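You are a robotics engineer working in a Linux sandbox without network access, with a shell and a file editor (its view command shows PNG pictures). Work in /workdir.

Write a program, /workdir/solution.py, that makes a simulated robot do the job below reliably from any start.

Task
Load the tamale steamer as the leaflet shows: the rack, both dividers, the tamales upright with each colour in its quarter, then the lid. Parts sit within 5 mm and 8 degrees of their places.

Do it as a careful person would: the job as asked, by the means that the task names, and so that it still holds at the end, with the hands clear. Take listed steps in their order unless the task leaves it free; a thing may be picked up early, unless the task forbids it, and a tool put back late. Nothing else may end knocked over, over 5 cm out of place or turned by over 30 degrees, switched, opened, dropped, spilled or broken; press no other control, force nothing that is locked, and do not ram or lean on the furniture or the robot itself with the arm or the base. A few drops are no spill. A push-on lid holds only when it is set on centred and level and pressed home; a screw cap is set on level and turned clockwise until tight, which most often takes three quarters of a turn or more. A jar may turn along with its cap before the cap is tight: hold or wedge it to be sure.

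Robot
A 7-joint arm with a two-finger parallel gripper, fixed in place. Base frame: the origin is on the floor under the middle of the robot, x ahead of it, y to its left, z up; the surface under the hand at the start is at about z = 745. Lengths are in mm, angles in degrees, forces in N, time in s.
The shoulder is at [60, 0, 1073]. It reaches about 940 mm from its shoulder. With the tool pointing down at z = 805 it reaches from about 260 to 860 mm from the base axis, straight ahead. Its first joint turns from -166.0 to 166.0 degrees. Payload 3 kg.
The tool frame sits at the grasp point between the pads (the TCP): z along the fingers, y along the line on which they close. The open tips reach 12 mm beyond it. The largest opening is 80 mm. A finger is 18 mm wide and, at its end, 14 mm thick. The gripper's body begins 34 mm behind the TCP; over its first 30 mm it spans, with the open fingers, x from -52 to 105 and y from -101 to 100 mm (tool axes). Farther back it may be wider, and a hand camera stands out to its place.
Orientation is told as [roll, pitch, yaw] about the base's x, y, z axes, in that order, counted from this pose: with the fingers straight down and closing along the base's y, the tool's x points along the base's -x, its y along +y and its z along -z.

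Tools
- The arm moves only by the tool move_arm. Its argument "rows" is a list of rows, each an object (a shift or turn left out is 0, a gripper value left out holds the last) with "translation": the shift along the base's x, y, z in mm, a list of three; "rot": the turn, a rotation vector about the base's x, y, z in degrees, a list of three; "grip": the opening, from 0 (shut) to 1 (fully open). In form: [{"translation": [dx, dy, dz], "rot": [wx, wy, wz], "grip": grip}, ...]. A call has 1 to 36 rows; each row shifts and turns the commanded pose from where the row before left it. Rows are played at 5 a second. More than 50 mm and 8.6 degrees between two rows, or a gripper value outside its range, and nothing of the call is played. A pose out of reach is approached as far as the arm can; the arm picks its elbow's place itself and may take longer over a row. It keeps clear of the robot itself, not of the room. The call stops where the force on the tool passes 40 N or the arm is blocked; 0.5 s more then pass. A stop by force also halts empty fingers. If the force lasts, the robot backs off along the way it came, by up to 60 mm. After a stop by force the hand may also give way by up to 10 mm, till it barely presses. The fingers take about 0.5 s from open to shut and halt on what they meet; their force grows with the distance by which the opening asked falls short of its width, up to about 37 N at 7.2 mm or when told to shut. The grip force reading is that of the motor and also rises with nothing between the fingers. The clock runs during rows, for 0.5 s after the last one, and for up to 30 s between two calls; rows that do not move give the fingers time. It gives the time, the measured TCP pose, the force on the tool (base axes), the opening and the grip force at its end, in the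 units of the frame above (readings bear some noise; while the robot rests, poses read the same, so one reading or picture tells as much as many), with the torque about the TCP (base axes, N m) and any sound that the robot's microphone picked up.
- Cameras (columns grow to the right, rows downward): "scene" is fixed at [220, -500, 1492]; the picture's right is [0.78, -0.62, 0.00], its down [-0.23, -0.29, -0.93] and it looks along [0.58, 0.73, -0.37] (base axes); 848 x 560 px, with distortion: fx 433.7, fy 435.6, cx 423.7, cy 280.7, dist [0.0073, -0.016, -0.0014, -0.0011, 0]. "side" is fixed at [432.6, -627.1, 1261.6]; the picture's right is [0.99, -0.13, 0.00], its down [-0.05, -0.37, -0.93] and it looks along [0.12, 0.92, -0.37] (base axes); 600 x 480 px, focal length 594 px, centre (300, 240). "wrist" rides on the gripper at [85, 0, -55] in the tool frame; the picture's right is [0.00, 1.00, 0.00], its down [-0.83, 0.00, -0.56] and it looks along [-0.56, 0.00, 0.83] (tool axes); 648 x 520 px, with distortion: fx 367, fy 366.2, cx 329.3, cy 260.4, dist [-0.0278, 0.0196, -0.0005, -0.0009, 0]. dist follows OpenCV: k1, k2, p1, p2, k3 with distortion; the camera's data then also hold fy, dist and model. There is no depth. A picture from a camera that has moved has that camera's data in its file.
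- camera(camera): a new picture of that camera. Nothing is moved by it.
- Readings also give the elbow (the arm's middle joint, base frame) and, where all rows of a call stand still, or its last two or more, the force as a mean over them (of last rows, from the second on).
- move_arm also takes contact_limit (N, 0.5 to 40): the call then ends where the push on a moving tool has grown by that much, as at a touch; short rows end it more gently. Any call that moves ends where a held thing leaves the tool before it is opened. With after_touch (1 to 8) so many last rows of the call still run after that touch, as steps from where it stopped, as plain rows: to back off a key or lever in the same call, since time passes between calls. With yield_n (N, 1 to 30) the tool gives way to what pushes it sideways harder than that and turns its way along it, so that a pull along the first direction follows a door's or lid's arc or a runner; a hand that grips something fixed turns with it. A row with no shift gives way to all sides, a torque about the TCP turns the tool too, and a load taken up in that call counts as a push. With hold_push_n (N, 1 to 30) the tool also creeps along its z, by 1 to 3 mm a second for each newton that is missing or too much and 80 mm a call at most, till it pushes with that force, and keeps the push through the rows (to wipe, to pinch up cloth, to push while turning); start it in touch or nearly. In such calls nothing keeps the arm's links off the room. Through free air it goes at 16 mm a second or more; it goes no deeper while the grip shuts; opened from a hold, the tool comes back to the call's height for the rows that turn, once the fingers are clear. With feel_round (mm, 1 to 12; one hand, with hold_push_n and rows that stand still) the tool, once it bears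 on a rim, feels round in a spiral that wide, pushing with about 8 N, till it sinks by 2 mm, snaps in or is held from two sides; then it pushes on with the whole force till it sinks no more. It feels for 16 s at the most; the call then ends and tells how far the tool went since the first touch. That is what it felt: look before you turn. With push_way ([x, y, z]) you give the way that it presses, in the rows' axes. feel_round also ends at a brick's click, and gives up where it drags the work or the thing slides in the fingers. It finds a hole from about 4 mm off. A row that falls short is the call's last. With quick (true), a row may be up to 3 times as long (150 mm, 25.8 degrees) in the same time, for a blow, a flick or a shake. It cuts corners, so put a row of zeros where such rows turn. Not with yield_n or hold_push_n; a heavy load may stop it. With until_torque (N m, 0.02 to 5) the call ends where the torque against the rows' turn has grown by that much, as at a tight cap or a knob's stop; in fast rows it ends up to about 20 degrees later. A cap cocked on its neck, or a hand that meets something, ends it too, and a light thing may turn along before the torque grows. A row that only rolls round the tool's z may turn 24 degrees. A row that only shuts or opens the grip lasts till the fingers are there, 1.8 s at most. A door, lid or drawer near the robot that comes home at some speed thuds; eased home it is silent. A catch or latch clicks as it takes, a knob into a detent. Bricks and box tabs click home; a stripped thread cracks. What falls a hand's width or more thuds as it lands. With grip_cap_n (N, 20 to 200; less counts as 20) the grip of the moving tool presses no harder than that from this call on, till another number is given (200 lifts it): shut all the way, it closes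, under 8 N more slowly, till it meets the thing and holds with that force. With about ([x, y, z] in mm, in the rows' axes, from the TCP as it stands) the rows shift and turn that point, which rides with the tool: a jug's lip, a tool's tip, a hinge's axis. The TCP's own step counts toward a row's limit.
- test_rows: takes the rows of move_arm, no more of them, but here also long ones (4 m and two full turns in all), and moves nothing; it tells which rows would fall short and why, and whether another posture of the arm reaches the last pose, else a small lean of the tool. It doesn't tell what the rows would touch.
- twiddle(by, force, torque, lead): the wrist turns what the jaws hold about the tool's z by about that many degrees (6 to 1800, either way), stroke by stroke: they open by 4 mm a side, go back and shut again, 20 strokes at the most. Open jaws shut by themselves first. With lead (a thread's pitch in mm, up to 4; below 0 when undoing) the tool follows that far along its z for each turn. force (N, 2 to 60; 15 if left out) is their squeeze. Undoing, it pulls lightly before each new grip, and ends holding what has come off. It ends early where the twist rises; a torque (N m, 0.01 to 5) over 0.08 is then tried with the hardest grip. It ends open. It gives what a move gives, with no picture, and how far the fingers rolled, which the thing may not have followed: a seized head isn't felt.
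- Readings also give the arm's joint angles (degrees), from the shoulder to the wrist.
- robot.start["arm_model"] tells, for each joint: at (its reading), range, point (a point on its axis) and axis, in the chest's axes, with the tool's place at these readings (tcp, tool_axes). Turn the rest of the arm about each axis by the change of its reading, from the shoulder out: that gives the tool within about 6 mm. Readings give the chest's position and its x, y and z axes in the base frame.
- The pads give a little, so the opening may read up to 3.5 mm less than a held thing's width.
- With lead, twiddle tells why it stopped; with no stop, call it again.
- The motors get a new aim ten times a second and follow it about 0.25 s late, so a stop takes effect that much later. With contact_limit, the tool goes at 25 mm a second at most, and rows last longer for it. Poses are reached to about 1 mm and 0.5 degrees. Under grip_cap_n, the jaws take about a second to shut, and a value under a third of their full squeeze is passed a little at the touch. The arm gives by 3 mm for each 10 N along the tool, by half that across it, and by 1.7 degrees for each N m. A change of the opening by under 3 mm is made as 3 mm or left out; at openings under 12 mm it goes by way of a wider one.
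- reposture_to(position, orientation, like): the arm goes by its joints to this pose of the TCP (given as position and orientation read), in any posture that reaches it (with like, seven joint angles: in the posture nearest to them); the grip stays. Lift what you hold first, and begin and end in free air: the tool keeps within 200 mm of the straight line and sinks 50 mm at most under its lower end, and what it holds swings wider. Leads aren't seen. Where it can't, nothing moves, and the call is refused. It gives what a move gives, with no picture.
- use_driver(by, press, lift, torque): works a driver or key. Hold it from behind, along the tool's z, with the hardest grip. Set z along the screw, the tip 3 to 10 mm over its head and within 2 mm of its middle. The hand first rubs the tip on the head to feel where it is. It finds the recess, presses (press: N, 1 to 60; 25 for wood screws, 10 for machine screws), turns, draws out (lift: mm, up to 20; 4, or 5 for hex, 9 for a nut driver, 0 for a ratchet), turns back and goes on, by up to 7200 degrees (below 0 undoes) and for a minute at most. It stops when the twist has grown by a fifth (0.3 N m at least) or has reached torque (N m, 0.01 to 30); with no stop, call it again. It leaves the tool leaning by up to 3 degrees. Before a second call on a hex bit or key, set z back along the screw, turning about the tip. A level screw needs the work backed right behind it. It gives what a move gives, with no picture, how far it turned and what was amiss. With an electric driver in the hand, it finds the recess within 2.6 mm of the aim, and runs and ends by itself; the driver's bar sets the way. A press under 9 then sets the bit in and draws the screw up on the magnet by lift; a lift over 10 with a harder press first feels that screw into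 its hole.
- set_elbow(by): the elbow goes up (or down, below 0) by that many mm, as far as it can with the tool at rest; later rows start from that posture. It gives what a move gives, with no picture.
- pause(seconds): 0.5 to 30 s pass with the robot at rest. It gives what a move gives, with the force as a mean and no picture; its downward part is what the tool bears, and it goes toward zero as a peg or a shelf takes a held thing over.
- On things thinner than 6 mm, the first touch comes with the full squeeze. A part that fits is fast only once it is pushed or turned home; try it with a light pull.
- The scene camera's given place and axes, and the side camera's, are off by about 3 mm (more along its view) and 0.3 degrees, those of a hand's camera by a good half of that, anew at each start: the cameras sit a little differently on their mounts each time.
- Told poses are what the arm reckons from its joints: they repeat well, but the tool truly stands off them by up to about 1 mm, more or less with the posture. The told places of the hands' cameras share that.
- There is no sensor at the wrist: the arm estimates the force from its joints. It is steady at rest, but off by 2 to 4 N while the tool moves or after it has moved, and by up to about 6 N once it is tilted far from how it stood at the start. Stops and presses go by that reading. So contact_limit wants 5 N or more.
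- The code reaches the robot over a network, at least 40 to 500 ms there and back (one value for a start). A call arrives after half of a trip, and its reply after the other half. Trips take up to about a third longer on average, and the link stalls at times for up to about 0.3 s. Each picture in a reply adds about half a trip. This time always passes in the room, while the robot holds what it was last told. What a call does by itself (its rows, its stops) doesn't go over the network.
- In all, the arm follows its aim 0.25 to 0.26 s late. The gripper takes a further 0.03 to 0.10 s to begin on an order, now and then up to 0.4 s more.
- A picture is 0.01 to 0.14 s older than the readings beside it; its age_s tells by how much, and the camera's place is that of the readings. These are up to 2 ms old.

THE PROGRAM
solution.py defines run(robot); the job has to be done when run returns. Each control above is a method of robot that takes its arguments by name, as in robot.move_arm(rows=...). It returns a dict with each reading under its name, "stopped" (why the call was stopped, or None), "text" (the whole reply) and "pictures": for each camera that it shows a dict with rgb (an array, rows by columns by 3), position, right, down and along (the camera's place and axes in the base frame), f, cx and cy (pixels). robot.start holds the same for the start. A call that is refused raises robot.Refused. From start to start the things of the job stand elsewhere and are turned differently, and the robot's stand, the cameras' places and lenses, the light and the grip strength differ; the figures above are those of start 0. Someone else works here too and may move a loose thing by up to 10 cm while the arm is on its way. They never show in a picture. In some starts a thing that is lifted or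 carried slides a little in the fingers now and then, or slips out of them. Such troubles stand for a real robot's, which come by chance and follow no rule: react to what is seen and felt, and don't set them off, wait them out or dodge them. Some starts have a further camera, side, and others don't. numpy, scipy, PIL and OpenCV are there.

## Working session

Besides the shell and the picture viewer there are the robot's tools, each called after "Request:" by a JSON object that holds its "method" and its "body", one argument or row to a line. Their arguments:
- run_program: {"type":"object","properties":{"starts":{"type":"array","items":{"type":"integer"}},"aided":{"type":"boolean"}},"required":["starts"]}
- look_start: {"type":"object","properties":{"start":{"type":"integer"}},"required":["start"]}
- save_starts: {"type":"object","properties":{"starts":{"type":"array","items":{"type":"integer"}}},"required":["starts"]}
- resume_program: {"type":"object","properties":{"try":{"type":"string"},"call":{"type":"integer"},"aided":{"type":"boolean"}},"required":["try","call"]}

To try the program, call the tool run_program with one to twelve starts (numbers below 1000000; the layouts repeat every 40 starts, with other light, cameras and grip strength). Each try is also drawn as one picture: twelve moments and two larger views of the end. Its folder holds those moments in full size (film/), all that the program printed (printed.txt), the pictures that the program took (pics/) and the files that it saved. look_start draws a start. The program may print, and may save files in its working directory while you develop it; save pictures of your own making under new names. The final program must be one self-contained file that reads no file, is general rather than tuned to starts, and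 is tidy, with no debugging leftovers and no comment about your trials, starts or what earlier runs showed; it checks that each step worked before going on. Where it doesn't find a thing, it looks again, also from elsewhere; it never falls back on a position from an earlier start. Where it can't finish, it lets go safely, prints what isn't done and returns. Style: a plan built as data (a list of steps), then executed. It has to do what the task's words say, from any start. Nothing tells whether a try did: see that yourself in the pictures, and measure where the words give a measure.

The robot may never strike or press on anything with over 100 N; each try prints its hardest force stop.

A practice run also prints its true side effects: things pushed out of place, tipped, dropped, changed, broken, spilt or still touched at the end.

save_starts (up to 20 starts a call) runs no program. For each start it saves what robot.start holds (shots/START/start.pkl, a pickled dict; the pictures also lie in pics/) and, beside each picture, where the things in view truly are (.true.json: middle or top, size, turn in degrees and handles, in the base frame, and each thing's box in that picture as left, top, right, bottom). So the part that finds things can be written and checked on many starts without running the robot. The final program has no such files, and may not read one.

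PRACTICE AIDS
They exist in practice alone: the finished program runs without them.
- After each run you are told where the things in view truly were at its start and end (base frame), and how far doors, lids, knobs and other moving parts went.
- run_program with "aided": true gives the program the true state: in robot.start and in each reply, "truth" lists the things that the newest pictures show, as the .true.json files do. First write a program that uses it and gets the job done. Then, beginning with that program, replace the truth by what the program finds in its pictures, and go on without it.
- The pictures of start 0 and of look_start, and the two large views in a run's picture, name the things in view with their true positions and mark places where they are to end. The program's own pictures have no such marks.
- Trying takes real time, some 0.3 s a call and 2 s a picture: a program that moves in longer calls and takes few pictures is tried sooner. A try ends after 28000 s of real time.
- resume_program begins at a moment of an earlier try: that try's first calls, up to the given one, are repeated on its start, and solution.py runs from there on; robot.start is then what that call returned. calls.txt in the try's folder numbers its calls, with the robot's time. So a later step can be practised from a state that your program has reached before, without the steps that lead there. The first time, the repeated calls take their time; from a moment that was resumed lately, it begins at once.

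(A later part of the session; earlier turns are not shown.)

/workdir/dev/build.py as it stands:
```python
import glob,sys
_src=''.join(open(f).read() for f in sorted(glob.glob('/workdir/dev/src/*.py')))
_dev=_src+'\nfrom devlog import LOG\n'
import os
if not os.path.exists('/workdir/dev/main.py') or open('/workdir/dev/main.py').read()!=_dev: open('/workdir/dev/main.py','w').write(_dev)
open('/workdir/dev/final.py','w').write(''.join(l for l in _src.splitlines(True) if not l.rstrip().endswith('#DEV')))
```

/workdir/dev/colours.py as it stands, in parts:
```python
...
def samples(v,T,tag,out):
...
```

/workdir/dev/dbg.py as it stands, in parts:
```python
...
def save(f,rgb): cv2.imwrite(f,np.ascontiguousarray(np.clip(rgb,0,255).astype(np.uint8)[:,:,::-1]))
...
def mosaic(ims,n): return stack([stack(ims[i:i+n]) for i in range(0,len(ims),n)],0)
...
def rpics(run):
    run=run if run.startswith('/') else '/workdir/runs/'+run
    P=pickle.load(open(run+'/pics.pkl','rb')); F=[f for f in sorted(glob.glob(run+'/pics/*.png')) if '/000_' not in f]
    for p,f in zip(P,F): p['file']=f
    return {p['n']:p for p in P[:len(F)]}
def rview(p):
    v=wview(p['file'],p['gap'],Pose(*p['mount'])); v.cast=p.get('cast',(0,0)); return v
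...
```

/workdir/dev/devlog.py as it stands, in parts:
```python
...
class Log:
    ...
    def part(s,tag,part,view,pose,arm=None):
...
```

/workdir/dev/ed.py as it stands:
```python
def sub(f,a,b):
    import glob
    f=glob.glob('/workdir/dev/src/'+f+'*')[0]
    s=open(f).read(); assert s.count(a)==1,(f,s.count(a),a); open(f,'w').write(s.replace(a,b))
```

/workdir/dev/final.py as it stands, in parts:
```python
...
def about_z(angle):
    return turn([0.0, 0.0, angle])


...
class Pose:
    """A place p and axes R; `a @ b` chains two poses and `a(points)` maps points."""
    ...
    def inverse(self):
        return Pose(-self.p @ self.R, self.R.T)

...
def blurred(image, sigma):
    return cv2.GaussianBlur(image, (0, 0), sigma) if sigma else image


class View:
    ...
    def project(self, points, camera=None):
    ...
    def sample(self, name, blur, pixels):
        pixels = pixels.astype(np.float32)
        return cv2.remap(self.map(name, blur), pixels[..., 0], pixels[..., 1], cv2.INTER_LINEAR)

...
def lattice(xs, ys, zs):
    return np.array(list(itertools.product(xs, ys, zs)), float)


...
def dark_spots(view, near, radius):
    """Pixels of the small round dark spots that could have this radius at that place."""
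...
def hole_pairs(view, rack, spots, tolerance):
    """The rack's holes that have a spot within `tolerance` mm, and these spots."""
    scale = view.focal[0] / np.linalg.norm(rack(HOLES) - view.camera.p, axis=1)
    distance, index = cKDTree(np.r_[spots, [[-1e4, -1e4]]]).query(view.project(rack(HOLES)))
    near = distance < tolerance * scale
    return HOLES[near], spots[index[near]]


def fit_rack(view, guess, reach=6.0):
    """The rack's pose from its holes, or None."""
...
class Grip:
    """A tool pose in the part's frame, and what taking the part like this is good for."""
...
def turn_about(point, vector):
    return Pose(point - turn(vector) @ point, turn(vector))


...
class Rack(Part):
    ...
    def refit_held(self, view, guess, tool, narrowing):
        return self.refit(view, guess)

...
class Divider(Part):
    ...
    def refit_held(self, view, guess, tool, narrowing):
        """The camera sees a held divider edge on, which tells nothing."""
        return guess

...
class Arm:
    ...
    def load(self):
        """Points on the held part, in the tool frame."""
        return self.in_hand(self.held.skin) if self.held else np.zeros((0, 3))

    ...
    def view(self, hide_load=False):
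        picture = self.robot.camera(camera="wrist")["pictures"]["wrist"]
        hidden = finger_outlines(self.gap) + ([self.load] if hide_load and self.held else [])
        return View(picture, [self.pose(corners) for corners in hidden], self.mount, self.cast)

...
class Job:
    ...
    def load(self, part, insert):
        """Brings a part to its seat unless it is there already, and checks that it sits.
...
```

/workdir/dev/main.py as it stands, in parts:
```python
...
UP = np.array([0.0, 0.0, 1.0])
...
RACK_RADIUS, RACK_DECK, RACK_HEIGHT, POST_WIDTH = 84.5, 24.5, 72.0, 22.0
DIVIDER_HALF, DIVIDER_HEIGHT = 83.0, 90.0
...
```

```bash
cd /workdir/dev && cat > e4.py <<'EOF'
from ed import sub
sub('05','from scipy.optimize import least_squares','from scipy.ndimage import median_filter\nfrom scipy.optimize import least_squares')
sub('20','return np.log(blurred(self.rgb, 0.6) + 20).mean(2)','return np.log(blurred(self.rgb, 0.6) + 20)')
sub('35','''        light, seen = np.moveaxis(view.sample("light", 0, view.project(rings + shift)), 2, 0)
        return ((np.diff(light, axis=0) @ (seen.min(0) > 0.99)) ** 2).sum()
''','''        samples = view.sample("light", 0, view.project(rings + shift))
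        return ((np.diff(samples[..., :3].mean(2), axis=0) @ (samples[..., 3].min(0) > 0.99)) ** 2).sum()
''')
sub('35','''def lying(middle, yaw):''','''def divider_overhang(view, pose):
    """How far a divider seen edge on reaches past its expected end at +x, or None if that end is unclear.

    Its lower edge shows as a thin bar that differs from both its sides and stops short."""
    along, across = np.arange(-75, 55) / 3, np.arange(-18, 19) / 3
    points = pose(lattice(DIVIDER_HALF + along, across, [0])).reshape(len(along), len(across), 3)
    strip = view.sample("light", 0, view.project(points))[..., :3]
    strip = cv2.blur(median_filter(strip - 0.7 * strip.mean(2, keepdims=True), (21, 1, 1)), (3, 3))
    left, right = (strip - np.roll(strip, aside, 1) for aside in (7, -7))
    bar = np.sqrt(np.maximum((left * right).sum(2), 0))
    stop = np.min([np.roll(bar, back, 0) for back in (3, 11, 19, 27)], axis=0) - np.roll(bar, -3, 0)
    step = np.linalg.norm(np.roll(strip, 2, 0) - np.roll(strip, -2, 0), axis=2)
    score, along = np.sqrt(np.maximum(stop, 0) * step)[33:-6, 10:-10].max(1), along[33:-6]
    end = along[score.argmax()]
    return end + 0.5 if score.max() > max(0.075, 1.4 * score[abs(along - end) > 2].max()) else None


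def lying(middle, yaw):''')
sub('45','''        """The camera sees a held divider edge on, which tells nothing."""
        return guess
''','''        """The camera sees a held divider edge on, and its lower corner only if that is near the fingers."""
        side = np.sign(guess.R[:, 0] @ tool.R[:, 0])
        if side * guess.inverse(tool.p)[0] < 8:
            return guess
        overhang = divider_overhang(view, guess @ Pose(R=about_z(90 - 90 * side)))
        return guess @ Pose((side * (overhang or 0), 0, 0))
''')
sub('45','''            return Grip(tool, offset ** 2 / 150 + abs(slant) / 3 + lean ** 2 / 2, give=turn_about(30 * UP, [lean, 0, 0]))
''','''            end_hidden = offset * tool.R[0, 0] < 0
            cost = offset ** 2 / 150 + abs(slant) / 3 + lean ** 2 / 2 + 5 * end_hidden
            return Grip(tool, cost, give=turn_about(30 * UP, [lean, 0, 0]))
''')
EOF
python3 e4.py && cat > tip2.py <<'EOF'
from dbg import *
D=pickle.load(open('tipdata.pkl','rb')); E=[]; part=Divider('upper divider',(0,0,0),(20,))
for d in D:
    v=rview(d['p']); q=part.refit_held(v,d['pose'],d['tool'],0)
    if d['off']<10:
        assert np.allclose(q.p,d['pose'].p); continue
    t=(q.p-d['pose'].p)@d['pose'].R[:,0]*d['s']; net=d['e']-d['pe']
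    if t==0 or abs(t-net)>1.5: print(d['run'],d['n'],'tip %.1f net %.1f tilt %d'%(t,net,d['tilt']))
    if abs(net)<13 and d['tilt']<4 and t: E.append(t-net)
print(len(E),np.mean(E),np.std(E))
EOF
python3 tip2.py
```

```text
Traceback (most recent call last):
  File "/workdir/dev/e4.py", line 2, in <module>
    sub('05','from scipy.optimize import least_squares','from scipy.ndimage import median_filter\nfrom scipy.optimize import least_squares')
    ~~~^^^^^^^^^^^^^^^^^^^^^^^^^^^^^^^^^^^^^^^^^^^^^^^^^^^^^^^^^^^^^^^^^^^^^^^^^^^^^^^^^^^^^^^^^^^^^^^^^^^^^^^^^^^^^^^^^^^^^^^^^^^^^^^^^^^^^
  File "/workdir/dev/ed.py", line 4, in sub
    s=open(f).read(); assert s.count(a)==1,(f,s.count(a),a); open(f,'w').write(s.replace(a,b))
                             ^^^^^^^^^^^^^
AssertionError: ('/workdir/dev/src/05_header.py', 0, 'from scipy.optimize import least_squares')
python3.13: can't open file '/workdir/dev/tip2.py': [Errno 2] No such file or directory
```

```bash
cd /workdir/dev && sed -i "s/^sub('05'/sub('10'/" e4.py && python3 e4.py && cat > tip2.py <<'EOF'
from dbg import *
D=pickle.load(open('tipdata.pkl','rb')); E=[]; part=Divider('upper divider',(0,0,0),(20,))
for d in D:
    v=rview(d['p']); q=part.refit_held(v,d['pose'],d['tool'],0)
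    if d['off']<8:
        assert np.allclose(q.p,d['pose'].p); continue
    t=(q.p-d['pose'].p)@d['pose'].R[:,0]*d['s']; net=d['e']-d['pe']
    if t==0 or abs(t-net)>1.5: print(d['run'],d['n'],d['name'],'off %.0f tip %.1f net %.1f tilt %d'%(d['off'],t,net,d['tilt']))
    if abs(net)<13 and d['tilt']<4 and t: E.append(t-net)
print(len(E),np.mean(E),np.std(E))
EOF
python3 tip2.py
```

```text
016_start4 76 upper divider off 20 tip -2.8 net -1.3 tilt 0
023_start37 81 upper divider off 20 tip 2.2 net 0.3 tilt 0
023_start42 103 upper divider off 60 tip 2.8 net 5.3 tilt 4
023_start42 127 upper divider off 60 tip 10.8 net 9.2 tilt 9
023_start42 139 upper divider off 60 tip 12.2 net 10.5 tilt 11
023_start42 151 upper divider off 60 tip 0.0 net 12.0 tilt 12
024_start42 58 lower divider off 16 tip 0.0 net -0.9 tilt 0
024_start42 79 upper divider off 20 tip 0.0 net 1.9 tilt 1
024_start50 92 upper divider off 20 tip 3.5 net 1.2 tilt 1
024_start61 93 upper divider off 20 tip 0.0 net -2.1 tilt 0
024_start61 105 upper divider off 20 tip 0.0 net -17.6 tilt 32
024_start61 117 upper divider off 20 tip 0.0 net -17.2 tilt 32
024_start61 129 upper divider off 20 tip 0.0 net -17.5 tilt 32
024_start61 141 upper divider off 20 tip 0.0 net -17.6 tilt 32
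024_start61 153 upper divider off 20 tip 0.0 net -16.1 tilt 33
024_start90 92 upper divider off 20 tip 5.8 net 2.8 tilt 3
025_start42 58 lower divider off 16 tip 0.0 net -1.1 tilt 0
025_start42 65 lower divider off 16 tip 0.0 net -0.2 tilt 0
025_start42 116 upper divider off 28 tip 0.0 net 8.5 tilt 0
025_start42 133 upper divider off 28 tip 12.8 net 33.5 tilt 36
025_start50 143 upper divider off 28 tip 6.8 net 8.5 tilt 0
025_start61 127 upper divider off 28 tip 0.0 net 5.5 tilt 1
025_start65 145 upper divider off 12 tip 0.0 net -20.8 tilt 32
025_start66 130 upper divider off 12 tip 0.0 net -23.5 tilt 33
025_start66 173 upper divider off 20 tip 0.0 net -27.9 tilt 1
025_start66 187 upper divider off 20 tip 0.0 net -37.9 tilt 32
025_start66 220 upper divider off 20 tip 0.0 net -49.6 tilt 0
025_start66 234 upper divider off 20 tip 0.0 net -56.6 tilt 32
025_start67 131 upper divider off 28 tip 0.0 net 9.7 tilt 0
025_start67 143 upper divider off 28 tip 0.0 net 9.7 tilt 1
028_start10 94 upper divider off 23 tip 0.0 net 5.5 tilt 0
028_start10 111 upper divider off 24 tip 10.5 net 30.8 tilt 37
028_start73 102 upper divider off 24 tip 8.8 net 6.6 tilt 1
028_start74 95 upper divider off 16 tip 0.0 net -21.6 tilt 32
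72 0.00425100427884932 0.85607237054211
```

```bash
cd /workdir/dev && cat > t10.py <<'EOF'
from dbg import *
D=pickle.load(open('tipdata.pkl','rb')); ims=[]
W=[('028_start10',94),('025_start61',127),('025_start42',116),('025_start67',131),('025_start67',143),('024_start42',79),('024_start61',93),('024_start42',58),('025_start42',58),('025_start42',65),('028_start73',102),('024_start90',92)]
for d in D:
    if (d['run'],d['n']) not in W: continue
    v=rview(d['p']); pose=d['pose']@Pose(R=about_z(0 if d['s']>0 else 180)); net=d['e']-d['pe']
    u=v.project(pose((83,0,0))); x,y0=int(u[0]),int(u[1]); w=v.project(pose((83+net,0,0)))
    im=cv2.copyMakeBorder(v.rgb,90,90,90,90,cv2.BORDER_CONSTANT)[y0+90-60:y0+90+80,x+90-35:x+90+35]
    im=cv2.resize(im.astype(np.uint8),None,fx=3,fy=3,interpolation=cv2.INTER_CUBIC); k=int((w[1]-y0+60+.5)*3); j=int((w[0]-x+35+.5)*3)
    cv2.line(im,(j-32,k),(j-16,k),(255,0,0),1); cv2.line(im,(j+16,180),(j+32,180),(0,255,0),1); cv2.putText(im,d['run']+' %d'%d['n'],(2,12),0,0.45,(255,255,0),1); ims.append(im)
save('m1.png',mosaic(ims,6))
EOF
python3 t10.py
```

```text
(no output)
```

View /workdir/dev/m1.png

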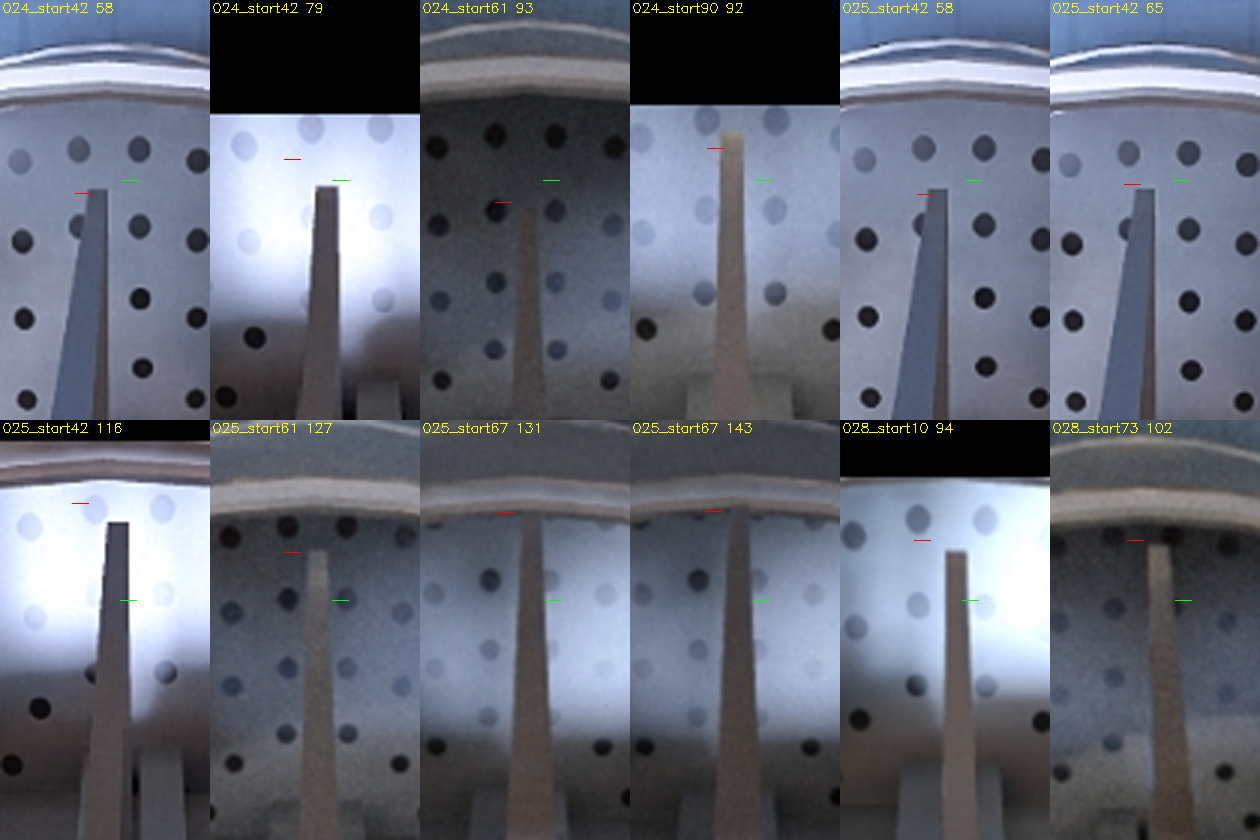

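```bash
cd /workdir/dev && cp src_ctx7/20_vision.py src/20_vision.py && cat > e4.py <<'EOF'
from ed import sub
sub('35','''        samples = view.sample("light", 0, view.project(rings + shift))
        return ((np.diff(samples[..., :3].mean(2), axis=0) @ (samples[..., 3].min(0) > 0.99)) ** 2).sum()
''','''        light, seen = np.moveaxis(view.sample("light", 0, view.project(rings + shift)), 2, 0)
        return ((np.diff(light, axis=0) @ (seen.min(0) > 0.99)) ** 2).sum()
''')
sub('35','''    points = pose(lattice(DIVIDER_HALF + along, across, [0])).reshape(len(along), len(across), 3)
    strip = view.sample("light", 0, view.project(points))[..., :3]
''','''    pixels = view.project(pose(lattice(DIVIDER_HALF + along, across, [0]))).reshape(len(along), -1, 2).astype(np.float32)
    strip = cv2.remap(np.log(blurred(view.rgb, 0.6) + 20), pixels, None, cv2.INTER_LINEAR, borderMode=cv2.BORDER_REPLICATE)
''')
EOF
python3 e4.py; python3 tip2.py
```

```text
016_start4 76 upper divider off 20 tip -2.8 net -1.3 tilt 0
023_start37 81 upper divider off 20 tip 2.2 net 0.3 tilt 0
023_start42 103 upper divider off 60 tip 2.8 net 5.3 tilt 4
023_start42 127 upper divider off 60 tip 10.8 net 9.2 tilt 9
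023_start42 139 upper divider off 60 tip 12.2 net 10.5 tilt 11
023_start42 151 upper divider off 60 tip 0.0 net 12.0 tilt 12
024_start42 58 lower divider off 16 tip 0.0 net -0.9 tilt 0
024_start42 79 upper divider off 20 tip 0.2 net 1.9 tilt 1
024_start61 93 upper divider off 20 tip 0.0 net -2.1 tilt 0
024_start61 105 upper divider off 20 tip 0.0 net -17.6 tilt 32
024_start61 117 upper divider off 20 tip 0.0 net -17.2 tilt 32
024_start61 129 upper divider off 20 tip 0.0 net -17.5 tilt 32
024_start61 141 upper divider off 20 tip 0.0 net -17.6 tilt 32
024_start61 153 upper divider off 20 tip 0.0 net -16.1 tilt 33
024_start90 92 upper divider off 20 tip 4.5 net 2.8 tilt 3
025_start42 58 lower divider off 16 tip 0.0 net -1.1 tilt 0
025_start42 65 lower divider off 16 tip 0.0 net -0.2 tilt 0
025_start42 133 upper divider off 28 tip 0.0 net 33.5 tilt 36
025_start50 143 upper divider off 28 tip 6.8 net 8.5 tilt 0
025_start61 127 upper divider off 28 tip 0.0 net 5.5 tilt 1
025_start65 145 upper divider off 12 tip 0.0 net -20.8 tilt 32
025_start66 130 upper divider off 12 tip 0.0 net -23.5 tilt 33
025_start66 173 upper divider off 20 tip 0.0 net -27.9 tilt 1
025_start66 187 upper divider off 20 tip 0.0 net -37.9 tilt 32
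025_start66 220 upper divider off 20 tip 0.0 net -49.6 tilt 0
025_start66 234 upper divider off 20 tip 0.0 net -56.6 tilt 32
025_start67 131 upper divider off 28 tip 0.0 net 9.7 tilt 0
025_start67 143 upper divider off 28 tip 0.0 net 9.7 tilt 1
028_start10 111 upper divider off 24 tip 0.0 net 30.8 tilt 37
028_start73 102 upper divider off 24 tip 8.8 net 6.6 tilt 1
028_start74 95 upper divider off 16 tip 0.0 net -21.6 tilt 32
75 -0.10905513024236031 0.7907387703355553
```

Request:
{"method": "run_program", "body": {
  "starts": [73,10,74,70,2,11,61,25,26,42],
  "aided": true
}}

```text
start 73: the program ran to its end; ended at 206 s after 98 calls; force stops 0; side effects: none; picture: runs/029_start73/film.png
truly, at the start (base frame, mm): small tamale pot middle [534.0, 336.0, 821.0], turned -45.0 degrees; steamer rack middle [209.0, 619.0, 786.0], turned 133.0 degrees; lower divider middle [350.0, 626.0, 799.0], turned -45.0 degrees; upper divider middle [385.0, 661.0, 799.0], turned -45.0 degrees; frozen green tamale middle [433.0, 495.0, 804.0], turned -34.0 degrees; frozen green tamale middle [604.0, 65.0, 804.0], turned -102.0 degrees; frozen red tamale middle [290.0, 438.0, 804.0], turned 122.0 degrees; frozen red tamale middle [532.0, 533.0, 804.0], turned -160.0 degrees; frozen pink tamale middle [676.0, 245.0, 804.0], turned -45.0 degrees; frozen pink tamale middle [372.0, 444.0, 804.0], turned -115.0 degrees; frozen yellow tamale middle [548.0, 168.0, 804.0], turned -118.0 degrees; frozen yellow tamale middle [660.0, 129.0, 804.0], turned 180.0 degrees; glass steamer lid middle [840.0, 161.0, 777.0], turned -35.0 degrees
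truly, at the end (base frame, mm): small tamale pot middle [534.0, 336.0, 821.0], turned -45.0 degrees; steamer rack middle [534.0, 337.0, 794.0], turned 135.0 degrees; lower divider middle [534.0, 337.0, 827.0], turned -45.0 degrees; upper divider middle [534.0, 338.0, 827.0], turned -135.0 degrees; frozen green tamale middle [433.0, 495.0, 804.0], turned -34.0 degrees; frozen green tamale middle [604.0, 65.0, 804.0], turned -102.0 degrees; frozen red tamale middle [290.0, 438.0, 804.0], turned 122.0 degrees; frozen red tamale middle [532.0, 533.0, 804.0], turned -160.0 degrees; frozen pink tamale middle [676.0, 245.0, 804.0], turned -45.0 degrees; frozen pink tamale middle [372.0, 444.0, 804.0], turned -115.0 degrees; frozen yellow tamale middle [548.0, 168.0, 804.0], turned -118.0 degrees; frozen yellow tamale middle [660.0, 129.0, 804.0], turned 180.0 degrees; glass steamer lid middle [840.0, 161.0, 777.0], turned -35.0 degrees; blue board middle [534.0, 336.0, 760.0], turned -45.0 degrees; steamer leaflet middle [724.0, 645.0, 878.0], turned -35.0 degrees
The steamer is loaded.

start 10: the program ran to its end; ended at 284 s after 135 calls; force stops 0; side effects: none; picture: runs/029_start10/film.png
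truly, at the start (base frame, mm): small tamale pot middle [605.0, 406.0, 821.0], turned -45.0 degrees; steamer rack middle [281.0, 545.0, 786.0], turned -118.0 degrees; lower divider middle [421.0, 696.0, 799.0], turned -45.0 degrees; upper divider middle [456.0, 732.0, 799.0], turned -45.0 degrees; frozen green tamale middle [504.0, 574.0, 804.0], turned -3.0 degrees; frozen green tamale middle [624.0, 241.0, 804.0], turned 41.0 degrees; frozen red tamale middle [398.0, 346.0, 795.0], turned 129.0 degrees; frozen red tamale middle [439.0, 606.0, 804.0], turned -13.0 degrees; frozen pink tamale middle [747.0, 315.0, 804.0], turned -45.0 degrees; frozen pink tamale middle [449.0, 507.0, 804.0], turned 55.0 degrees; frozen yellow tamale middle [660.0, 191.0, 804.0], turned -65.0 degrees; frozen yellow tamale middle [910.0, 305.0, 804.0], turned 173.0 degrees; glass steamer lid middle [817.0, 137.0, 777.0], turned -129.0 degrees
truly, at the end (base frame, mm): small tamale pot middle [605.0, 407.0, 821.0], turned -45.0 degrees; steamer rack middle [603.0, 408.0, 794.0], turned -135.0 degrees; lower divider middle [603.0, 407.0, 827.0], turned -45.0 degrees; upper divider middle [602.0, 407.0, 827.0], turned -134.0 degrees; frozen green tamale middle [504.0, 574.0, 804.0], turned -3.0 degrees; frozen green tamale middle [624.0, 241.0, 804.0], turned 41.0 degrees; frozen red tamale middle [398.0, 346.0, 795.0], turned 129.0 degrees; frozen red tamale middle [439.0, 606.0, 804.0], turned -13.0 degrees; frozen pink tamale middle [747.0, 315.0, 804.0], turned -45.0 degrees; frozen pink tamale middle [449.0, 507.0, 804.0], turned 55.0 degrees; frozen yellow tamale middle [660.0, 191.0, 804.0], turned -65.0 degrees; frozen yellow tamale middle [910.0, 305.0, 804.0], turned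 173.0 degrees; glass steamer lid middle [817.0, 137.0, 777.0], turned -129.0 degrees; blue board middle [605.0, 406.0, 760.0], turned -45.0 degrees; steamer leaflet middle [797.0, 645.0, 878.0], turned -37.0 degrees
The steamer is loaded.

start 74: the program ran to its end; ended at 201 s after 95 calls; force stops 0; side effects: none; picture: runs/029_start74/film.png
truly, at the start (base frame, mm): small tamale pot middle [569.0, 371.0, 821.0], turned -45.0 degrees; steamer rack middle [223.0, 558.0, 786.0], turned -69.0 degrees; lower divider middle [385.0, 661.0, 799.0], turned -45.0 degrees; upper divider middle [421.0, 697.0, 799.0], turned -45.0 degrees; frozen green tamale middle [534.0, 581.0, 804.0], turned 44.0 degrees; frozen green tamale middle [625.0, 107.0, 804.0], turned 9.0 degrees; frozen red tamale middle [310.0, 359.0, 795.0], turned 55.0 degrees; frozen red tamale middle [416.0, 542.0, 804.0], turned 135.0 degrees; frozen pink tamale middle [854.0, 290.0, 804.0], turned -18.0 degrees; frozen pink tamale middle [427.0, 462.0, 804.0], turned -45.0 degrees; frozen yellow tamale middle [708.0, 310.0, 804.0], turned -4.0 degrees; frozen yellow tamale middle [779.0, 344.0, 804.0], turned 92.0 degrees; glass steamer lid middle [799.0, 141.0, 777.0], turned -45.0 degrees; blue board middle [569.0, 371.0, 760.0], turned -45.0 degrees
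truly, at the end (base frame, mm): small tamale pot middle [569.0, 371.0, 821.0], turned -45.0 degrees; steamer rack middle [571.0, 372.0, 794.0], turned -45.0 degrees; lower divider middle [570.0, 371.0, 827.0], turned -45.0 degrees; upper divider middle [571.0, 371.0, 827.0], turned -135.0 degrees; frozen green tamale middle [534.0, 581.0, 804.0], turned 44.0 degrees; frozen green tamale middle [625.0, 107.0, 804.0], turned 9.0 degrees; frozen red tamale middle [310.0, 359.0, 795.0], turned 55.0 degrees; frozen red tamale middle [416.0, 542.0, 804.0], turned 135.0 degrees; frozen pink tamale middle [854.0, 290.0, 804.0], turned -18.0 degrees; frozen pink tamale middle [427.0, 462.0, 804.0], turned -45.0 degrees; frozen yellow tamale middle [708.0, 310.0, 804.0], turned -4.0 degrees; frozen yellow tamale middle [779.0, 344.0, 804.0], turned 92.0 degrees; glass steamer lid middle [799.0, 141.0, 777.0], turned -45.0 degrees; blue board middle [569.0, 371.0, 760.0], turned -45.0 degrees; steamer leaflet middle [751.0, 619.0, 878.0], turned -38.0 degrees
The steamer is loaded.

start 70: the program ran to its end; ended at 199 s after 95 calls; force stops 0; side effects: none; picture: runs/029_start70/film.png
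truly, at the start (base frame, mm): small tamale pot middle [569.0, -108.0, 821.0], turned 90.0 degrees; steamer rack middle [485.0, 225.0, 790.0], turned 146.0 degrees; lower divider middle [640.0, 195.0, 799.0], turned -90.0 degrees; upper divider middle [690.0, 195.0, 799.0], turned -90.0 degrees; frozen green tamale middle [616.0, 63.0, 804.0], turned 91.0 degrees; frozen green tamale middle [537.0, -323.0, 804.0], turned 44.0 degrees; frozen red tamale middle [418.0, 54.0, 804.0], turned 47.0 degrees; frozen red tamale middle [711.0, 76.0, 804.0], turned -95.0 degrees; frozen pink tamale middle [615.0, -291.0, 804.0], turned -65.0 degrees; frozen pink tamale middle [530.0, 55.0, 804.0], turned -107.0 degrees; frozen yellow tamale middle [422.0, -240.0, 804.0], turned -136.0 degrees; frozen yellow tamale middle [684.0, -336.0, 804.0], turned 3.0 degrees; glass steamer lid middle [565.0, -465.0, 777.0], turned -90.0 degrees
truly, at the end (base frame, mm): small tamale pot middle [569.0, -108.0, 821.0], turned 90.0 degrees; steamer rack middle [570.0, -108.0, 794.0], turned -180.0 degrees; lower divider middle [570.0, -109.0, 827.0], turned -91.0 degrees; upper divider middle [570.0, -108.0, 827.0], turned 179.0 degrees; frozen green tamale middle [616.0, 63.0, 804.0], turned 91.0 degrees; frozen green tamale middle [537.0, -323.0, 804.0], turned 44.0 degrees; frozen red tamale middle [418.0, 54.0, 804.0], turned 47.0 degrees; frozen red tamale middle [711.0, 76.0, 804.0], turned -95.0 degrees; frozen pink tamale middle [615.0, -291.0, 804.0], turned -66.0 degrees; frozen pink tamale middle [530.0, 55.0, 804.0], turned -107.0 degrees; frozen yellow tamale middle [422.0, -240.0, 804.0], turned -136.0 degrees; frozen yellow tamale middle [684.0, -336.0, 804.0], turned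 3.0 degrees; glass steamer lid middle [565.0, -465.0, 777.0], turned -90.0 degrees; blue board middle [565.0, -140.0, 760.0], turned -90.0 degrees; steamer leaflet middle [843.0, -194.0, 878.0], turned -86.0 degrees
The steamer is loaded.

start 2: the program ran to its end; ended at 208 s after 95 calls; force stops 0; side effects: none; picture: runs/029_start2/film.png
truly, at the start (base frame, mm): small tamale pot middle [499.0, 442.0, 821.0], turned -45.0 degrees; steamer rack middle [188.0, 592.0, 790.0], turned 66.0 degrees; lower divider middle [315.0, 732.0, 799.0], turned -45.0 degrees; upper divider middle [350.0, 767.0, 799.0], turned -45.0 degrees; frozen green tamale middle [407.0, 584.0, 804.0], turned -45.0 degrees; frozen green tamale middle [682.0, 418.0, 804.0], turned -167.0 degrees; frozen red tamale middle [249.0, 438.0, 795.0], turned 30.0 degrees; frozen red tamale middle [453.0, 796.0, 795.0], turned 106.0 degrees; frozen pink tamale middle [641.0, 351.0, 804.0], turned -45.0 degrees; frozen pink tamale middle [356.0, 533.0, 804.0], turned -45.0 degrees; frozen yellow tamale middle [539.0, 249.0, 804.0], turned -45.0 degrees; frozen yellow tamale middle [728.0, 372.0, 804.0], turned -138.0 degrees; glass steamer lid middle [663.0, 168.0, 777.0], turned -147.0 degrees
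truly, at the end (base frame, mm): small tamale pot middle [499.0, 442.0, 821.0], turned -45.0 degrees; steamer rack middle [499.0, 442.0, 794.0], turned 45.0 degrees; lower divider middle [499.0, 441.0, 827.0], turned -45.0 degrees; upper divider middle [498.0, 440.0, 827.0], turned -135.0 degrees; frozen green tamale middle [407.0, 584.0, 804.0], turned -45.0 degrees; frozen green tamale middle [682.0, 418.0, 804.0], turned -167.0 degrees; frozen red tamale middle [249.0, 438.0, 795.0], turned 30.0 degrees; frozen red tamale middle [453.0, 796.0, 795.0], turned 106.0 degrees; frozen pink tamale middle [641.0, 351.0, 804.0], turned -45.0 degrees; frozen pink tamale middle [356.0, 533.0, 804.0], turned -45.0 degrees; frozen yellow tamale middle [539.0, 249.0, 804.0], turned -45.0 degrees; frozen yellow tamale middle [728.0, 372.0, 804.0], turned -138.0 degrees; glass steamer lid middle [663.0, 168.0, 777.0], turned -147.0 degrees; blue board middle [499.0, 442.0, 760.0], turned -45.0 degrees; steamer leaflet middle [771.0, 653.0, 878.0], turned -28.0 degrees
The steamer is loaded.

start 11: the program ran to its end; ended at 202 s after 96 calls; force stops 0; side effects: none; picture: runs/029_start11/film.png
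truly, at the start (base frame, mm): small tamale pot middle [453.0, 377.0, 821.0], turned 132.0 degrees; steamer rack middle [197.0, 638.0, 790.0], turned -85.0 degrees; lower divider middle [350.0, 696.0, 799.0], turned -45.0 degrees; upper divider middle [386.0, 732.0, 799.0], turned -45.0 degrees; frozen green tamale middle [424.0, 556.0, 804.0], turned -100.0 degrees; frozen green tamale middle [813.0, 328.0, 804.0], turned -159.0 degrees; frozen red tamale middle [246.0, 450.0, 795.0], turned 83.0 degrees; frozen red tamale middle [473.0, 636.0, 804.0], turned 69.0 degrees; frozen pink tamale middle [688.0, 322.0, 804.0], turned 58.0 degrees; frozen pink tamale middle [392.0, 498.0, 804.0], turned -45.0 degrees; frozen yellow tamale middle [534.0, 241.0, 804.0], turned -143.0 degrees; frozen yellow tamale middle [608.0, 263.0, 804.0], turned -14.0 degrees; glass steamer lid middle [754.0, 161.0, 777.0], turned -24.0 degrees; blue board middle [534.0, 406.0, 760.0], turned -45.0 degrees
truly, at the end (base frame, mm): small tamale pot middle [453.0, 377.0, 821.0], turned 132.0 degrees; steamer rack middle [453.0, 377.0, 794.0], turned -48.0 degrees; lower divider middle [452.0, 377.0, 827.0], turned -48.0 degrees; upper divider middle [452.0, 377.0, 827.0], turned -138.0 degrees; frozen green tamale middle [424.0, 556.0, 804.0], turned -100.0 degrees; frozen green tamale middle [813.0, 328.0, 804.0], turned -159.0 degrees; frozen red tamale middle [246.0, 450.0, 795.0], turned 83.0 degrees; frozen red tamale middle [473.0, 636.0, 804.0], turned 69.0 degrees; frozen pink tamale middle [688.0, 322.0, 804.0], turned 58.0 degrees; frozen pink tamale middle [392.0, 498.0, 804.0], turned -45.0 degrees; frozen yellow tamale middle [534.0, 241.0, 804.0], turned -143.0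 degrees; frozen yellow tamale middle [608.0, 263.0, 804.0], turned -14.0 degrees; glass steamer lid middle [754.0, 161.0, 777.0], turned -24.0 degrees; blue board middle [534.0, 406.0, 760.0], turned -45.0 degrees
The steamer is loaded.

start 61: the program ran to its end; ended at 237 s after 109 calls; force stops 0; side effects: none; picture: runs/029_start61/film.png
truly, at the start (base frame, mm): small tamale pot middle [428.0, 301.0, 821.0], turned -45.0 degrees; steamer rack middle [136.0, 526.0, 790.0], turned -144.0 degrees; lower divider middle [244.0, 590.0, 799.0], turned -45.0 degrees; upper divider middle [279.0, 626.0, 799.0], turned -45.0 degrees; frozen green tamale middle [362.0, 536.0, 804.0], turned 135.0 degrees; frozen green tamale middle [515.0, 20.0, 804.0], turned -134.0 degrees; frozen red tamale middle [201.0, 349.0, 804.0], turned 2.0 degrees; frozen red tamale middle [394.0, 466.0, 804.0], turned -124.0 degrees; frozen pink tamale middle [590.0, 258.0, 804.0], turned 164.0 degrees; frozen pink tamale middle [262.0, 419.0, 804.0], turned 47.0 degrees; frozen yellow tamale middle [534.0, 210.0, 804.0], turned -164.0 degrees; frozen yellow tamale middle [697.0, 231.0, 804.0], turned 66.0 degrees; glass steamer lid middle [658.0, 71.0, 777.0], turned -45.0 degrees; blue board middle [428.0, 301.0, 760.0], turned -45.0 degrees; steamer leaflet middle [672.0, 495.0, 878.0], turned -42.0 degrees
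truly, at the end (base frame, mm): small tamale pot middle [428.0, 301.0, 821.0], turned -45.0 degrees; steamer rack middle [429.0, 302.0, 794.0], turned -135.0 degrees; lower divider middle [428.0, 302.0, 827.0], turned -45.0 degrees; upper divider middle [428.0, 301.0, 827.0], turned -135.0 degrees; frozen green tamale middle [362.0, 536.0, 804.0], turned 135.0 degrees; frozen green tamale middle [515.0, 20.0, 804.0], turned -134.0 degrees; frozen red tamale middle [201.0, 349.0, 804.0], turned 2.0 degrees; frozen red tamale middle [394.0, 466.0, 804.0], turned -124.0 degrees; frozen pink tamale middle [590.0, 258.0, 804.0], turned 164.0 degrees; frozen pink tamale middle [262.0, 419.0, 804.0], turned 47.0 degrees; frozen yellow tamale middle [534.0, 210.0, 804.0], turned -164.0 degrees; frozen yellow tamale middle [697.0, 231.0, 804.0], turned 66.0 degrees; glass steamer lid middle [658.0, 71.0, 777.0], turned -45.0 degrees; blue board middle [428.0, 301.0, 760.0], turned -45.0 degrees; steamer leaflet middle [672.0, 495.0, 878.0], turned -42.0 degrees
The steamer is loaded.

start 25: the program ran to its end; ended at 235 s after 110 calls; force stops 0; side effects: none; picture: runs/029_start25/film.png
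truly, at the start (base frame, mm): small tamale pot middle [565.0, -90.0, 821.0], turned -90.0 degrees; steamer rack middle [413.0, 247.0, 786.0], turned -120.0 degrees; lower divider middle [640.0, 245.0, 799.0], turned -90.0 degrees; upper divider middle [690.0, 245.0, 799.0], turned -90.0 degrees; frozen green tamale middle [681.0, 46.0, 804.0], turned -94.0 degrees; frozen green tamale middle [424.0, -346.0, 804.0], turned 50.0 degrees; frozen red tamale middle [417.0, 87.0, 804.0], turned 179.0 degrees; frozen red tamale middle [690.0, 110.0, 804.0], turned -142.0 degrees; frozen pink tamale middle [601.0, -255.0, 804.0], turned -90.0 degrees; frozen pink tamale middle [528.0, 91.0, 804.0], turned 163.0 degrees; frozen yellow tamale middle [427.0, -254.0, 804.0], turned -145.0 degrees; frozen yellow tamale middle [532.0, -250.0, 804.0], turned -147.0 degrees; glass steamer lid middle [586.0, -436.0, 777.0], turned -175.0 degrees
truly, at the end (base frame, mm): small tamale pot middle [565.0, -90.0, 821.0], turned -90.0 degrees; steamer rack middle [567.0, -90.0, 794.0], turned -90.0 degrees; lower divider middle [567.0, -90.0, 827.0], turned -90.0 degrees; upper divider middle [566.0, -90.0, 827.0], turned 180.0 degrees; frozen green tamale middle [681.0, 46.0, 804.0], turned -94.0 degrees; frozen green tamale middle [424.0, -346.0, 804.0], turned 50.0 degrees; frozen red tamale middle [417.0, 87.0, 804.0], turned 179.0 degrees; frozen red tamale middle [690.0, 110.0, 804.0], turned -141.0 degrees; frozen pink tamale middle [601.0, -255.0, 804.0], turned -90.0 degrees; frozen pink tamale middle [528.0, 91.0, 804.0], turned 163.0 degrees; frozen yellow tamale middle [427.0, -254.0, 804.0], turned -145.0 degrees; frozen yellow tamale middle [532.0, -250.0, 804.0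], turned -147.0 degrees; glass steamer lid middle [586.0, -436.0, 777.0], turned -175.0 degrees; blue board middle [565.0, -90.0, 760.0], turned -90.0 degrees; steamer leaflet middle [867.0, -125.0, 878.0], turned -84.0 degrees
The steamer is loaded.

start 26: the program ran to its end; ended at 224 s after 109 calls; force stops 0; side effects: none; picture: runs/029_start26/film.png
truly, at the start (base frame, mm): small tamale pot middle [421.0, 381.0, 821.0], turned -34.0 degrees; steamer rack middle [95.0, 540.0, 790.0], turned -171.0 degrees; lower divider middle [244.0, 661.0, 799.0], turned -45.0 degrees; upper divider middle [279.0, 696.0, 799.0], turned -45.0 degrees; frozen green tamale middle [322.0, 534.0, 804.0], turned -159.0 degrees; frozen green tamale middle [453.0, 196.0, 804.0], turned 89.0 degrees; frozen red tamale middle [215.0, 305.0, 795.0], turned 89.0 degrees; frozen red tamale middle [408.0, 747.0, 795.0], turned -78.0 degrees; frozen pink tamale middle [585.0, 282.0, 804.0], turned 148.0 degrees; frozen pink tamale middle [286.0, 462.0, 804.0], turned -45.0 degrees; frozen yellow tamale middle [516.0, 75.0, 804.0], turned 161.0 degrees; frozen yellow tamale middle [621.0, 331.0, 804.0], turned -45.0 degrees; glass steamer lid middle [683.0, 160.0, 777.0], turned 144.0 degrees; blue board middle [428.0, 371.0, 760.0], turned -45.0 degrees
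truly, at the end (base frame, mm): small tamale pot middle [421.0, 381.0, 821.0], turned -34.0 degrees; steamer rack middle [421.0, 381.0, 794.0], turned 146.0 degrees; lower divider middle [420.0, 382.0, 827.0], turned -35.0 degrees; upper divider middle [420.0, 382.0, 827.0], turned -124.0 degrees; frozen green tamale middle [322.0, 534.0, 804.0], turned -159.0 degrees; frozen green tamale middle [453.0, 196.0, 804.0], turned 89.0 degrees; frozen red tamale middle [215.0, 305.0, 795.0], turned 89.0 degrees; frozen red tamale middle [408.0, 747.0, 795.0], turned -78.0 degrees; frozen pink tamale middle [585.0, 282.0, 804.0], turned 148.0 degrees; frozen pink tamale middle [286.0, 462.0, 804.0], turned -45.0 degrees; frozen yellow tamale middle [516.0, 75.0, 804.0], turned 161.0 degrees; frozen yellow tamale middle [621.0, 331.0, 804.0], turned -45.0 degrees; glass steamer lid middle [683.0, 160.0, 777.0], turned 144.0 degrees; blue board middle [428.0, 371.0, 760.0], turned -45.0 degrees; steamer leaflet middle [715.0, 582.0, 878.0], turned -51.0 degrees
The steamer is loaded.

start 42: the program ran to its end; ended at 203 s after 95 calls; force stops 0; side effects: none; picture: runs/029_start42/film.png
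truly, at the start (base frame, mm): small tamale pot middle [499.0, 442.0, 821.0], turned -45.0 degrees; steamer rack middle [188.0, 592.0, 790.0], turned 66.0 degrees; lower divider middle [315.0, 732.0, 799.0], turned -45.0 degrees; upper divider middle [350.0, 767.0, 799.0], turned -45.0 degrees; frozen green tamale middle [407.0, 584.0, 804.0], turned -45.0 degrees; frozen green tamale middle [682.0, 418.0, 804.0], turned -167.0 degrees; frozen red tamale middle [249.0, 438.0, 795.0], turned 30.0 degrees; frozen red tamale middle [453.0, 796.0, 795.0], turned 106.0 degrees; frozen pink tamale middle [641.0, 351.0, 804.0], turned -45.0 degrees; frozen pink tamale middle [356.0, 533.0, 804.0], turned -45.0 degrees; frozen yellow tamale middle [539.0, 249.0, 804.0], turned -45.0 degrees; frozen yellow tamale middle [728.0, 372.0, 804.0], turned -138.0 degrees; glass steamer lid middle [663.0, 168.0, 777.0], turned -147.0 degrees; blue board middle [499.0, 442.0, 760.0], turned -45.0 degrees
truly, at the end (base frame, mm): small tamale pot middle [499.0, 442.0, 821.0], turned -45.0 degrees; steamer rack middle [497.0, 443.0, 794.0], turned 45.0 degrees; lower divider middle [497.0, 443.0, 827.0], turned -45.0 degrees; upper divider middle [497.0, 443.0, 827.0], turned -135.0 degrees; frozen green tamale middle [407.0, 584.0, 804.0], turned -45.0 degrees; frozen green tamale middle [682.0, 418.0, 804.0], turned -167.0 degrees; frozen red tamale middle [249.0, 438.0, 795.0], turned 30.0 degrees; frozen red tamale middle [453.0, 796.0, 795.0], turned 106.0 degrees; frozen pink tamale middle [641.0, 351.0, 804.0], turned -45.0 degrees; frozen pink tamale middle [356.0, 533.0, 804.0], turned -45.0 degrees; frozen yellow tamale middle [539.0, 249.0, 804.0], turned -45.0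 degrees; frozen yellow tamale middle [728.0, 372.0, 804.0], turned -138.0 degrees; glass steamer lid middle [663.0, 168.0, 777.0], turned -147.0 degrees; blue board middle [499.0, 442.0, 760.0], turned -45.0 degrees; steamer leaflet middle [771.0, 653.0, 878.0], turned -28.0 degrees
The steamer is loaded.
```

```bash
cd /workdir && for s in 73 10 74 70 2 11 61 25 26 42; do echo "== $s"; grep -v -e ' mv' -e world runs/029_start$s/log.txt | sed -n '/upper divider in/,$p' | grep -e grip -e FORCED -e held -e SETB -e 'check rack' -e FURTHER | cut -c1-170; done
```

```text
== 73
[73] grip upper divider load [0. 0. 0.] 4.25 [20.  0. 81.] D644 bend51 roll0 tw72
[81] FORCED 3.50
[84] held upper divider [539.  341.3 955.9] yaw -135.0 tilt 0.1 | true [ 0.   0.3 -0.1] dyaw 0.0 tilt 0 slid [-6.5 -0.   0. ] [-0. -0. -0.]
[98] check rack [535.1 337.7 791.3] yaw -45.2 tilt 0.0 | true [ 1.1  0.7 -2.7] dyaw -0.2 tilt 0 inpot [-0.2  1.3  1.3] -0.1
== 10
[83] grip upper divider load [5. 0. 0.] 31.22 [20.   0.  86.4] D708 bend57 roll5 tw84
[91] FORCED 3.50
[94] held upper divider [600.5 405.3 955.6] yaw -134.5 tilt 0.4 | true [-2.5 -1.7  6.6] dyaw -0.5 tilt 4 slid [ 3.4 -0.  -0.8] [-0.  0. -0.]
[109] check rack [605.4 410.  793.9] yaw -44.7 tilt 0.4 | true [-1.6  1.  -0.1] dyaw 0.3 tilt 0 inpot [-0.5  3.2  3.9] -0.1
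[122] check rack [603.6 411.1 794.1] yaw -45.1 tilt 0.6 | true [-2.4  1.1  0.1] dyaw -0.1 tilt 0 inpot [-2.2  2.8  4.1] -0.5
[135] check rack [601.5 408.5 794.1] yaw -44.6 tilt 0.7 | true [-1.5  0.5  0.1] dyaw 0.4 tilt 0 inpot [-2.2 -0.7  4.1] 0.0
== 74
[70] grip upper divider load [0. 0. 0.] 7.19 [20.  0. 81.] D693 bend61 roll0 tw74
[78] FORCED 3.50
[81] held upper divider [575.1 375.9 956. ] yaw -134.9 tilt 0.2 | true [1.1 0.9 0. ] dyaw 0.1 tilt 1 slid [-6.8  0.  -0. ] [ 0. -0. -0.]
[95] check rack [572.5 371.9 793.9] yaw -45.5 tilt 0.3 | true [ 1.5 -0.1 -0.1] dyaw -0.5 tilt 0 inpot [0.9 1.4 3.9] -0.3
== 70
[70] grip upper divider load [0. 0. 0.] 4.26 [20.  0. 81.] D565 bend41 roll0 tw74
[78] FORCED 3.50
[81] held upper divider [ 577.9 -109.6  955.8] yaw 179.4 tilt 0.2 | true [ 1.9 -0.6 -0.2] dyaw 0.4 tilt 0 slid [-7.2  0.   0. ] [ 0. -0. -0.]
[95] check rack [ 571.6 -108.8  794. ] yaw -89.7 tilt 0.2 | true [ 1.6 -0.8 -0. ] dyaw 0.3 tilt 0 inpot [0.4 1.2 4. ] 0.9
== 2
[70] grip upper divider load [0. 0. 0.] 18.43 [20.   0.  86.4] D710 bend62 roll5 tw76
[78] FORCED 3.50
[81] held upper divider [504.2 445.6 955.9] yaw -135.4 tilt 0.3 | true [ 1.2  0.6 -0.1] dyaw -0.4 tilt 0 slid [-6.  -0.   1.5] [-0.  0.  0.]
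[95] check rack [500.8 441.1 794.4] yaw -45.2 tilt 0.1 | true [ 1.8 -0.9  0.4] dyaw -0.2 tilt 0 inpot [0.4 0.4 4.4] -0.3
== 11
[71] grip upper divider load [0. 0. 0.] 11.14 [20.  0. 81.] D708 bend66 roll0 tw69
[79] FORCED -3.50
[82] held upper divider [450. 375. 956.] yaw -137.4 tilt 0.2 | true [1. 0. 0.] dyaw -0.4 tilt 0 slid [3.5 0.  0. ] [-0.  0. -0.]
[96] check rack [451.5 377.5 792.8] yaw -47.7 tilt 0.3 | true [-1.5  0.5 -1.2] dyaw 0.3 tilt 0 inpot [-0.8 -0.7  2.8] 0.1
== 61
[84] grip upper divider load [0. 0. 0.] 4.23 [20.  0. 81.] D573 bend41 roll0 tw66
[92] FORCED -3.50
[95] held upper divider [429.6 301.5 956.4] yaw -134.9 tilt 0.4 | true [1.6 0.5 0.4] dyaw 0.1 tilt 1 slid [ 0.2 -0.   0. ] [ 0. -0. -0.]
[109] check rack [431.2 303.1 794.4] yaw -45.2 tilt 0.2 | true [2.2 1.1 0.4] dyaw -0.2 tilt 0 inpot [-0.3  1.8  4.4] -0.0
== 25
[85] grip upper divider load [0. 0. 0.] 4.25 [20.  0. 81.] D579 bend42 roll0 tw69
[93] FORCED 3.50
[96] held upper divider [569.  -88.7 955.8] yaw -179.9 tilt 0.1 | true [ 1.   0.3 -0.2] dyaw 0.1 tilt 0 slid [-2.8 -0.   0. ] [ 0.  0. -0.]
[110] check rack [567.2 -88.1 792.8] yaw -90.1 tilt 0.2 | true [ 0.2  1.9 -1.2] dyaw -0.1 tilt 0 inpot [-1.1  1.4  2.8] -0.1
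== 26
[84] grip upper divider load [0. 0. 0.] 4.20 [20.  0. 81.] D634 bend50 roll0 tw64
[92] FORCED 3.50
[95] held upper divider [420.1 382.9 956.1] yaw -124.5 tilt 0.1 | true [-0.9 -1.1  1.1] dyaw -0.5 tilt 0 slid [-2.2 -0.   0. ] [-0.  0. -0.]
[109] check rack [419.1 381.4 793.6] yaw -124.1 tilt 0.2 | true [-1.9  0.4 -0.4] dyaw -0.1 tilt 0 inpot [-0.3  0.4  3.6] 0.3
== 42
[70] grip upper divider load [0. 0. 0.] 16.64 [20.   0.  86.4] D709 bend61 roll5 tw76
[78] FORCED 3.50
[81] held upper divider [500.6 446.3 956.4] yaw -135.0 tilt 0.1 | true [0.6 1.3 0.4] dyaw 0.0 tilt 0 slid [-3.7 -0.   0.9] [-0.  0.  0.]
[95] check rack [496.8 444.3 793.8] yaw -45.2 tilt 0.6 | true [-0.2  1.3 -0.2] dyaw -0.2 tilt 0 inpot [-1.6 -0.4  3.8] -0.1
```

```bash
cd /workdir/dev && cat > t11.py <<'EOF'
from dbg import *
out=[]
for run in sorted(glob.glob('/workdir/runs/02[1-9]_start*')):
    if not os.path.exists(run+'/pics.pkl'): continue
    try: P=rpics(run)
    except Exception: continue
    rack=None
    for n,p in sorted(P.items()):
        F=p.get('fits',[])
        for f in F:
            if f['tag']=='check' and f['name']=='rack' and f['pose']: rack=Pose(*f['pose'])
        c=[f for f in F if f['tag']=='check' and f['name']=='upper divider' and f['pose']]
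        if c and rack:
            v=rview(p); g=Pose(np.r_[c[0]['pose'][0][:2],rack.p[2]],Pose(*c[0]['pose']).R)
            q=fit_rack(v,g)
            k=len(hole_pairs(v,q,dark_spots(v,q(RACK_DECK*UP),2.3),0.8)[0]) if q else 0
            out.append((k,run[14:],n,int(v.rgb.mean())))
out.sort(); print(len(out),out[:14],np.median([o[0] for o in out]))
EOF
time python3 t11.py
```

```text
69 [(72, '024_start50', 102, 162), (74, '021_start18', 90, 111), (77, '024_start10', 102, 139), (78, '025_start50', 191, 163), (80, '022_start28', 89, 114), (81, '022_start18', 90, 111), (81, '026_start130', 106, 114), (82, '023_start45', 90, 128), (82, '026_start71', 92, 126), (82, '029_start25', 107, 153), (83, '021_start15', 88, 144), (83, '023_start37', 90, 103), (83, '026_start74', 92, 109), (83, '028_start70', 137, 110)] 88.0
real	0m26.126s
user	0m25.425s
sys	0m0.324s
```

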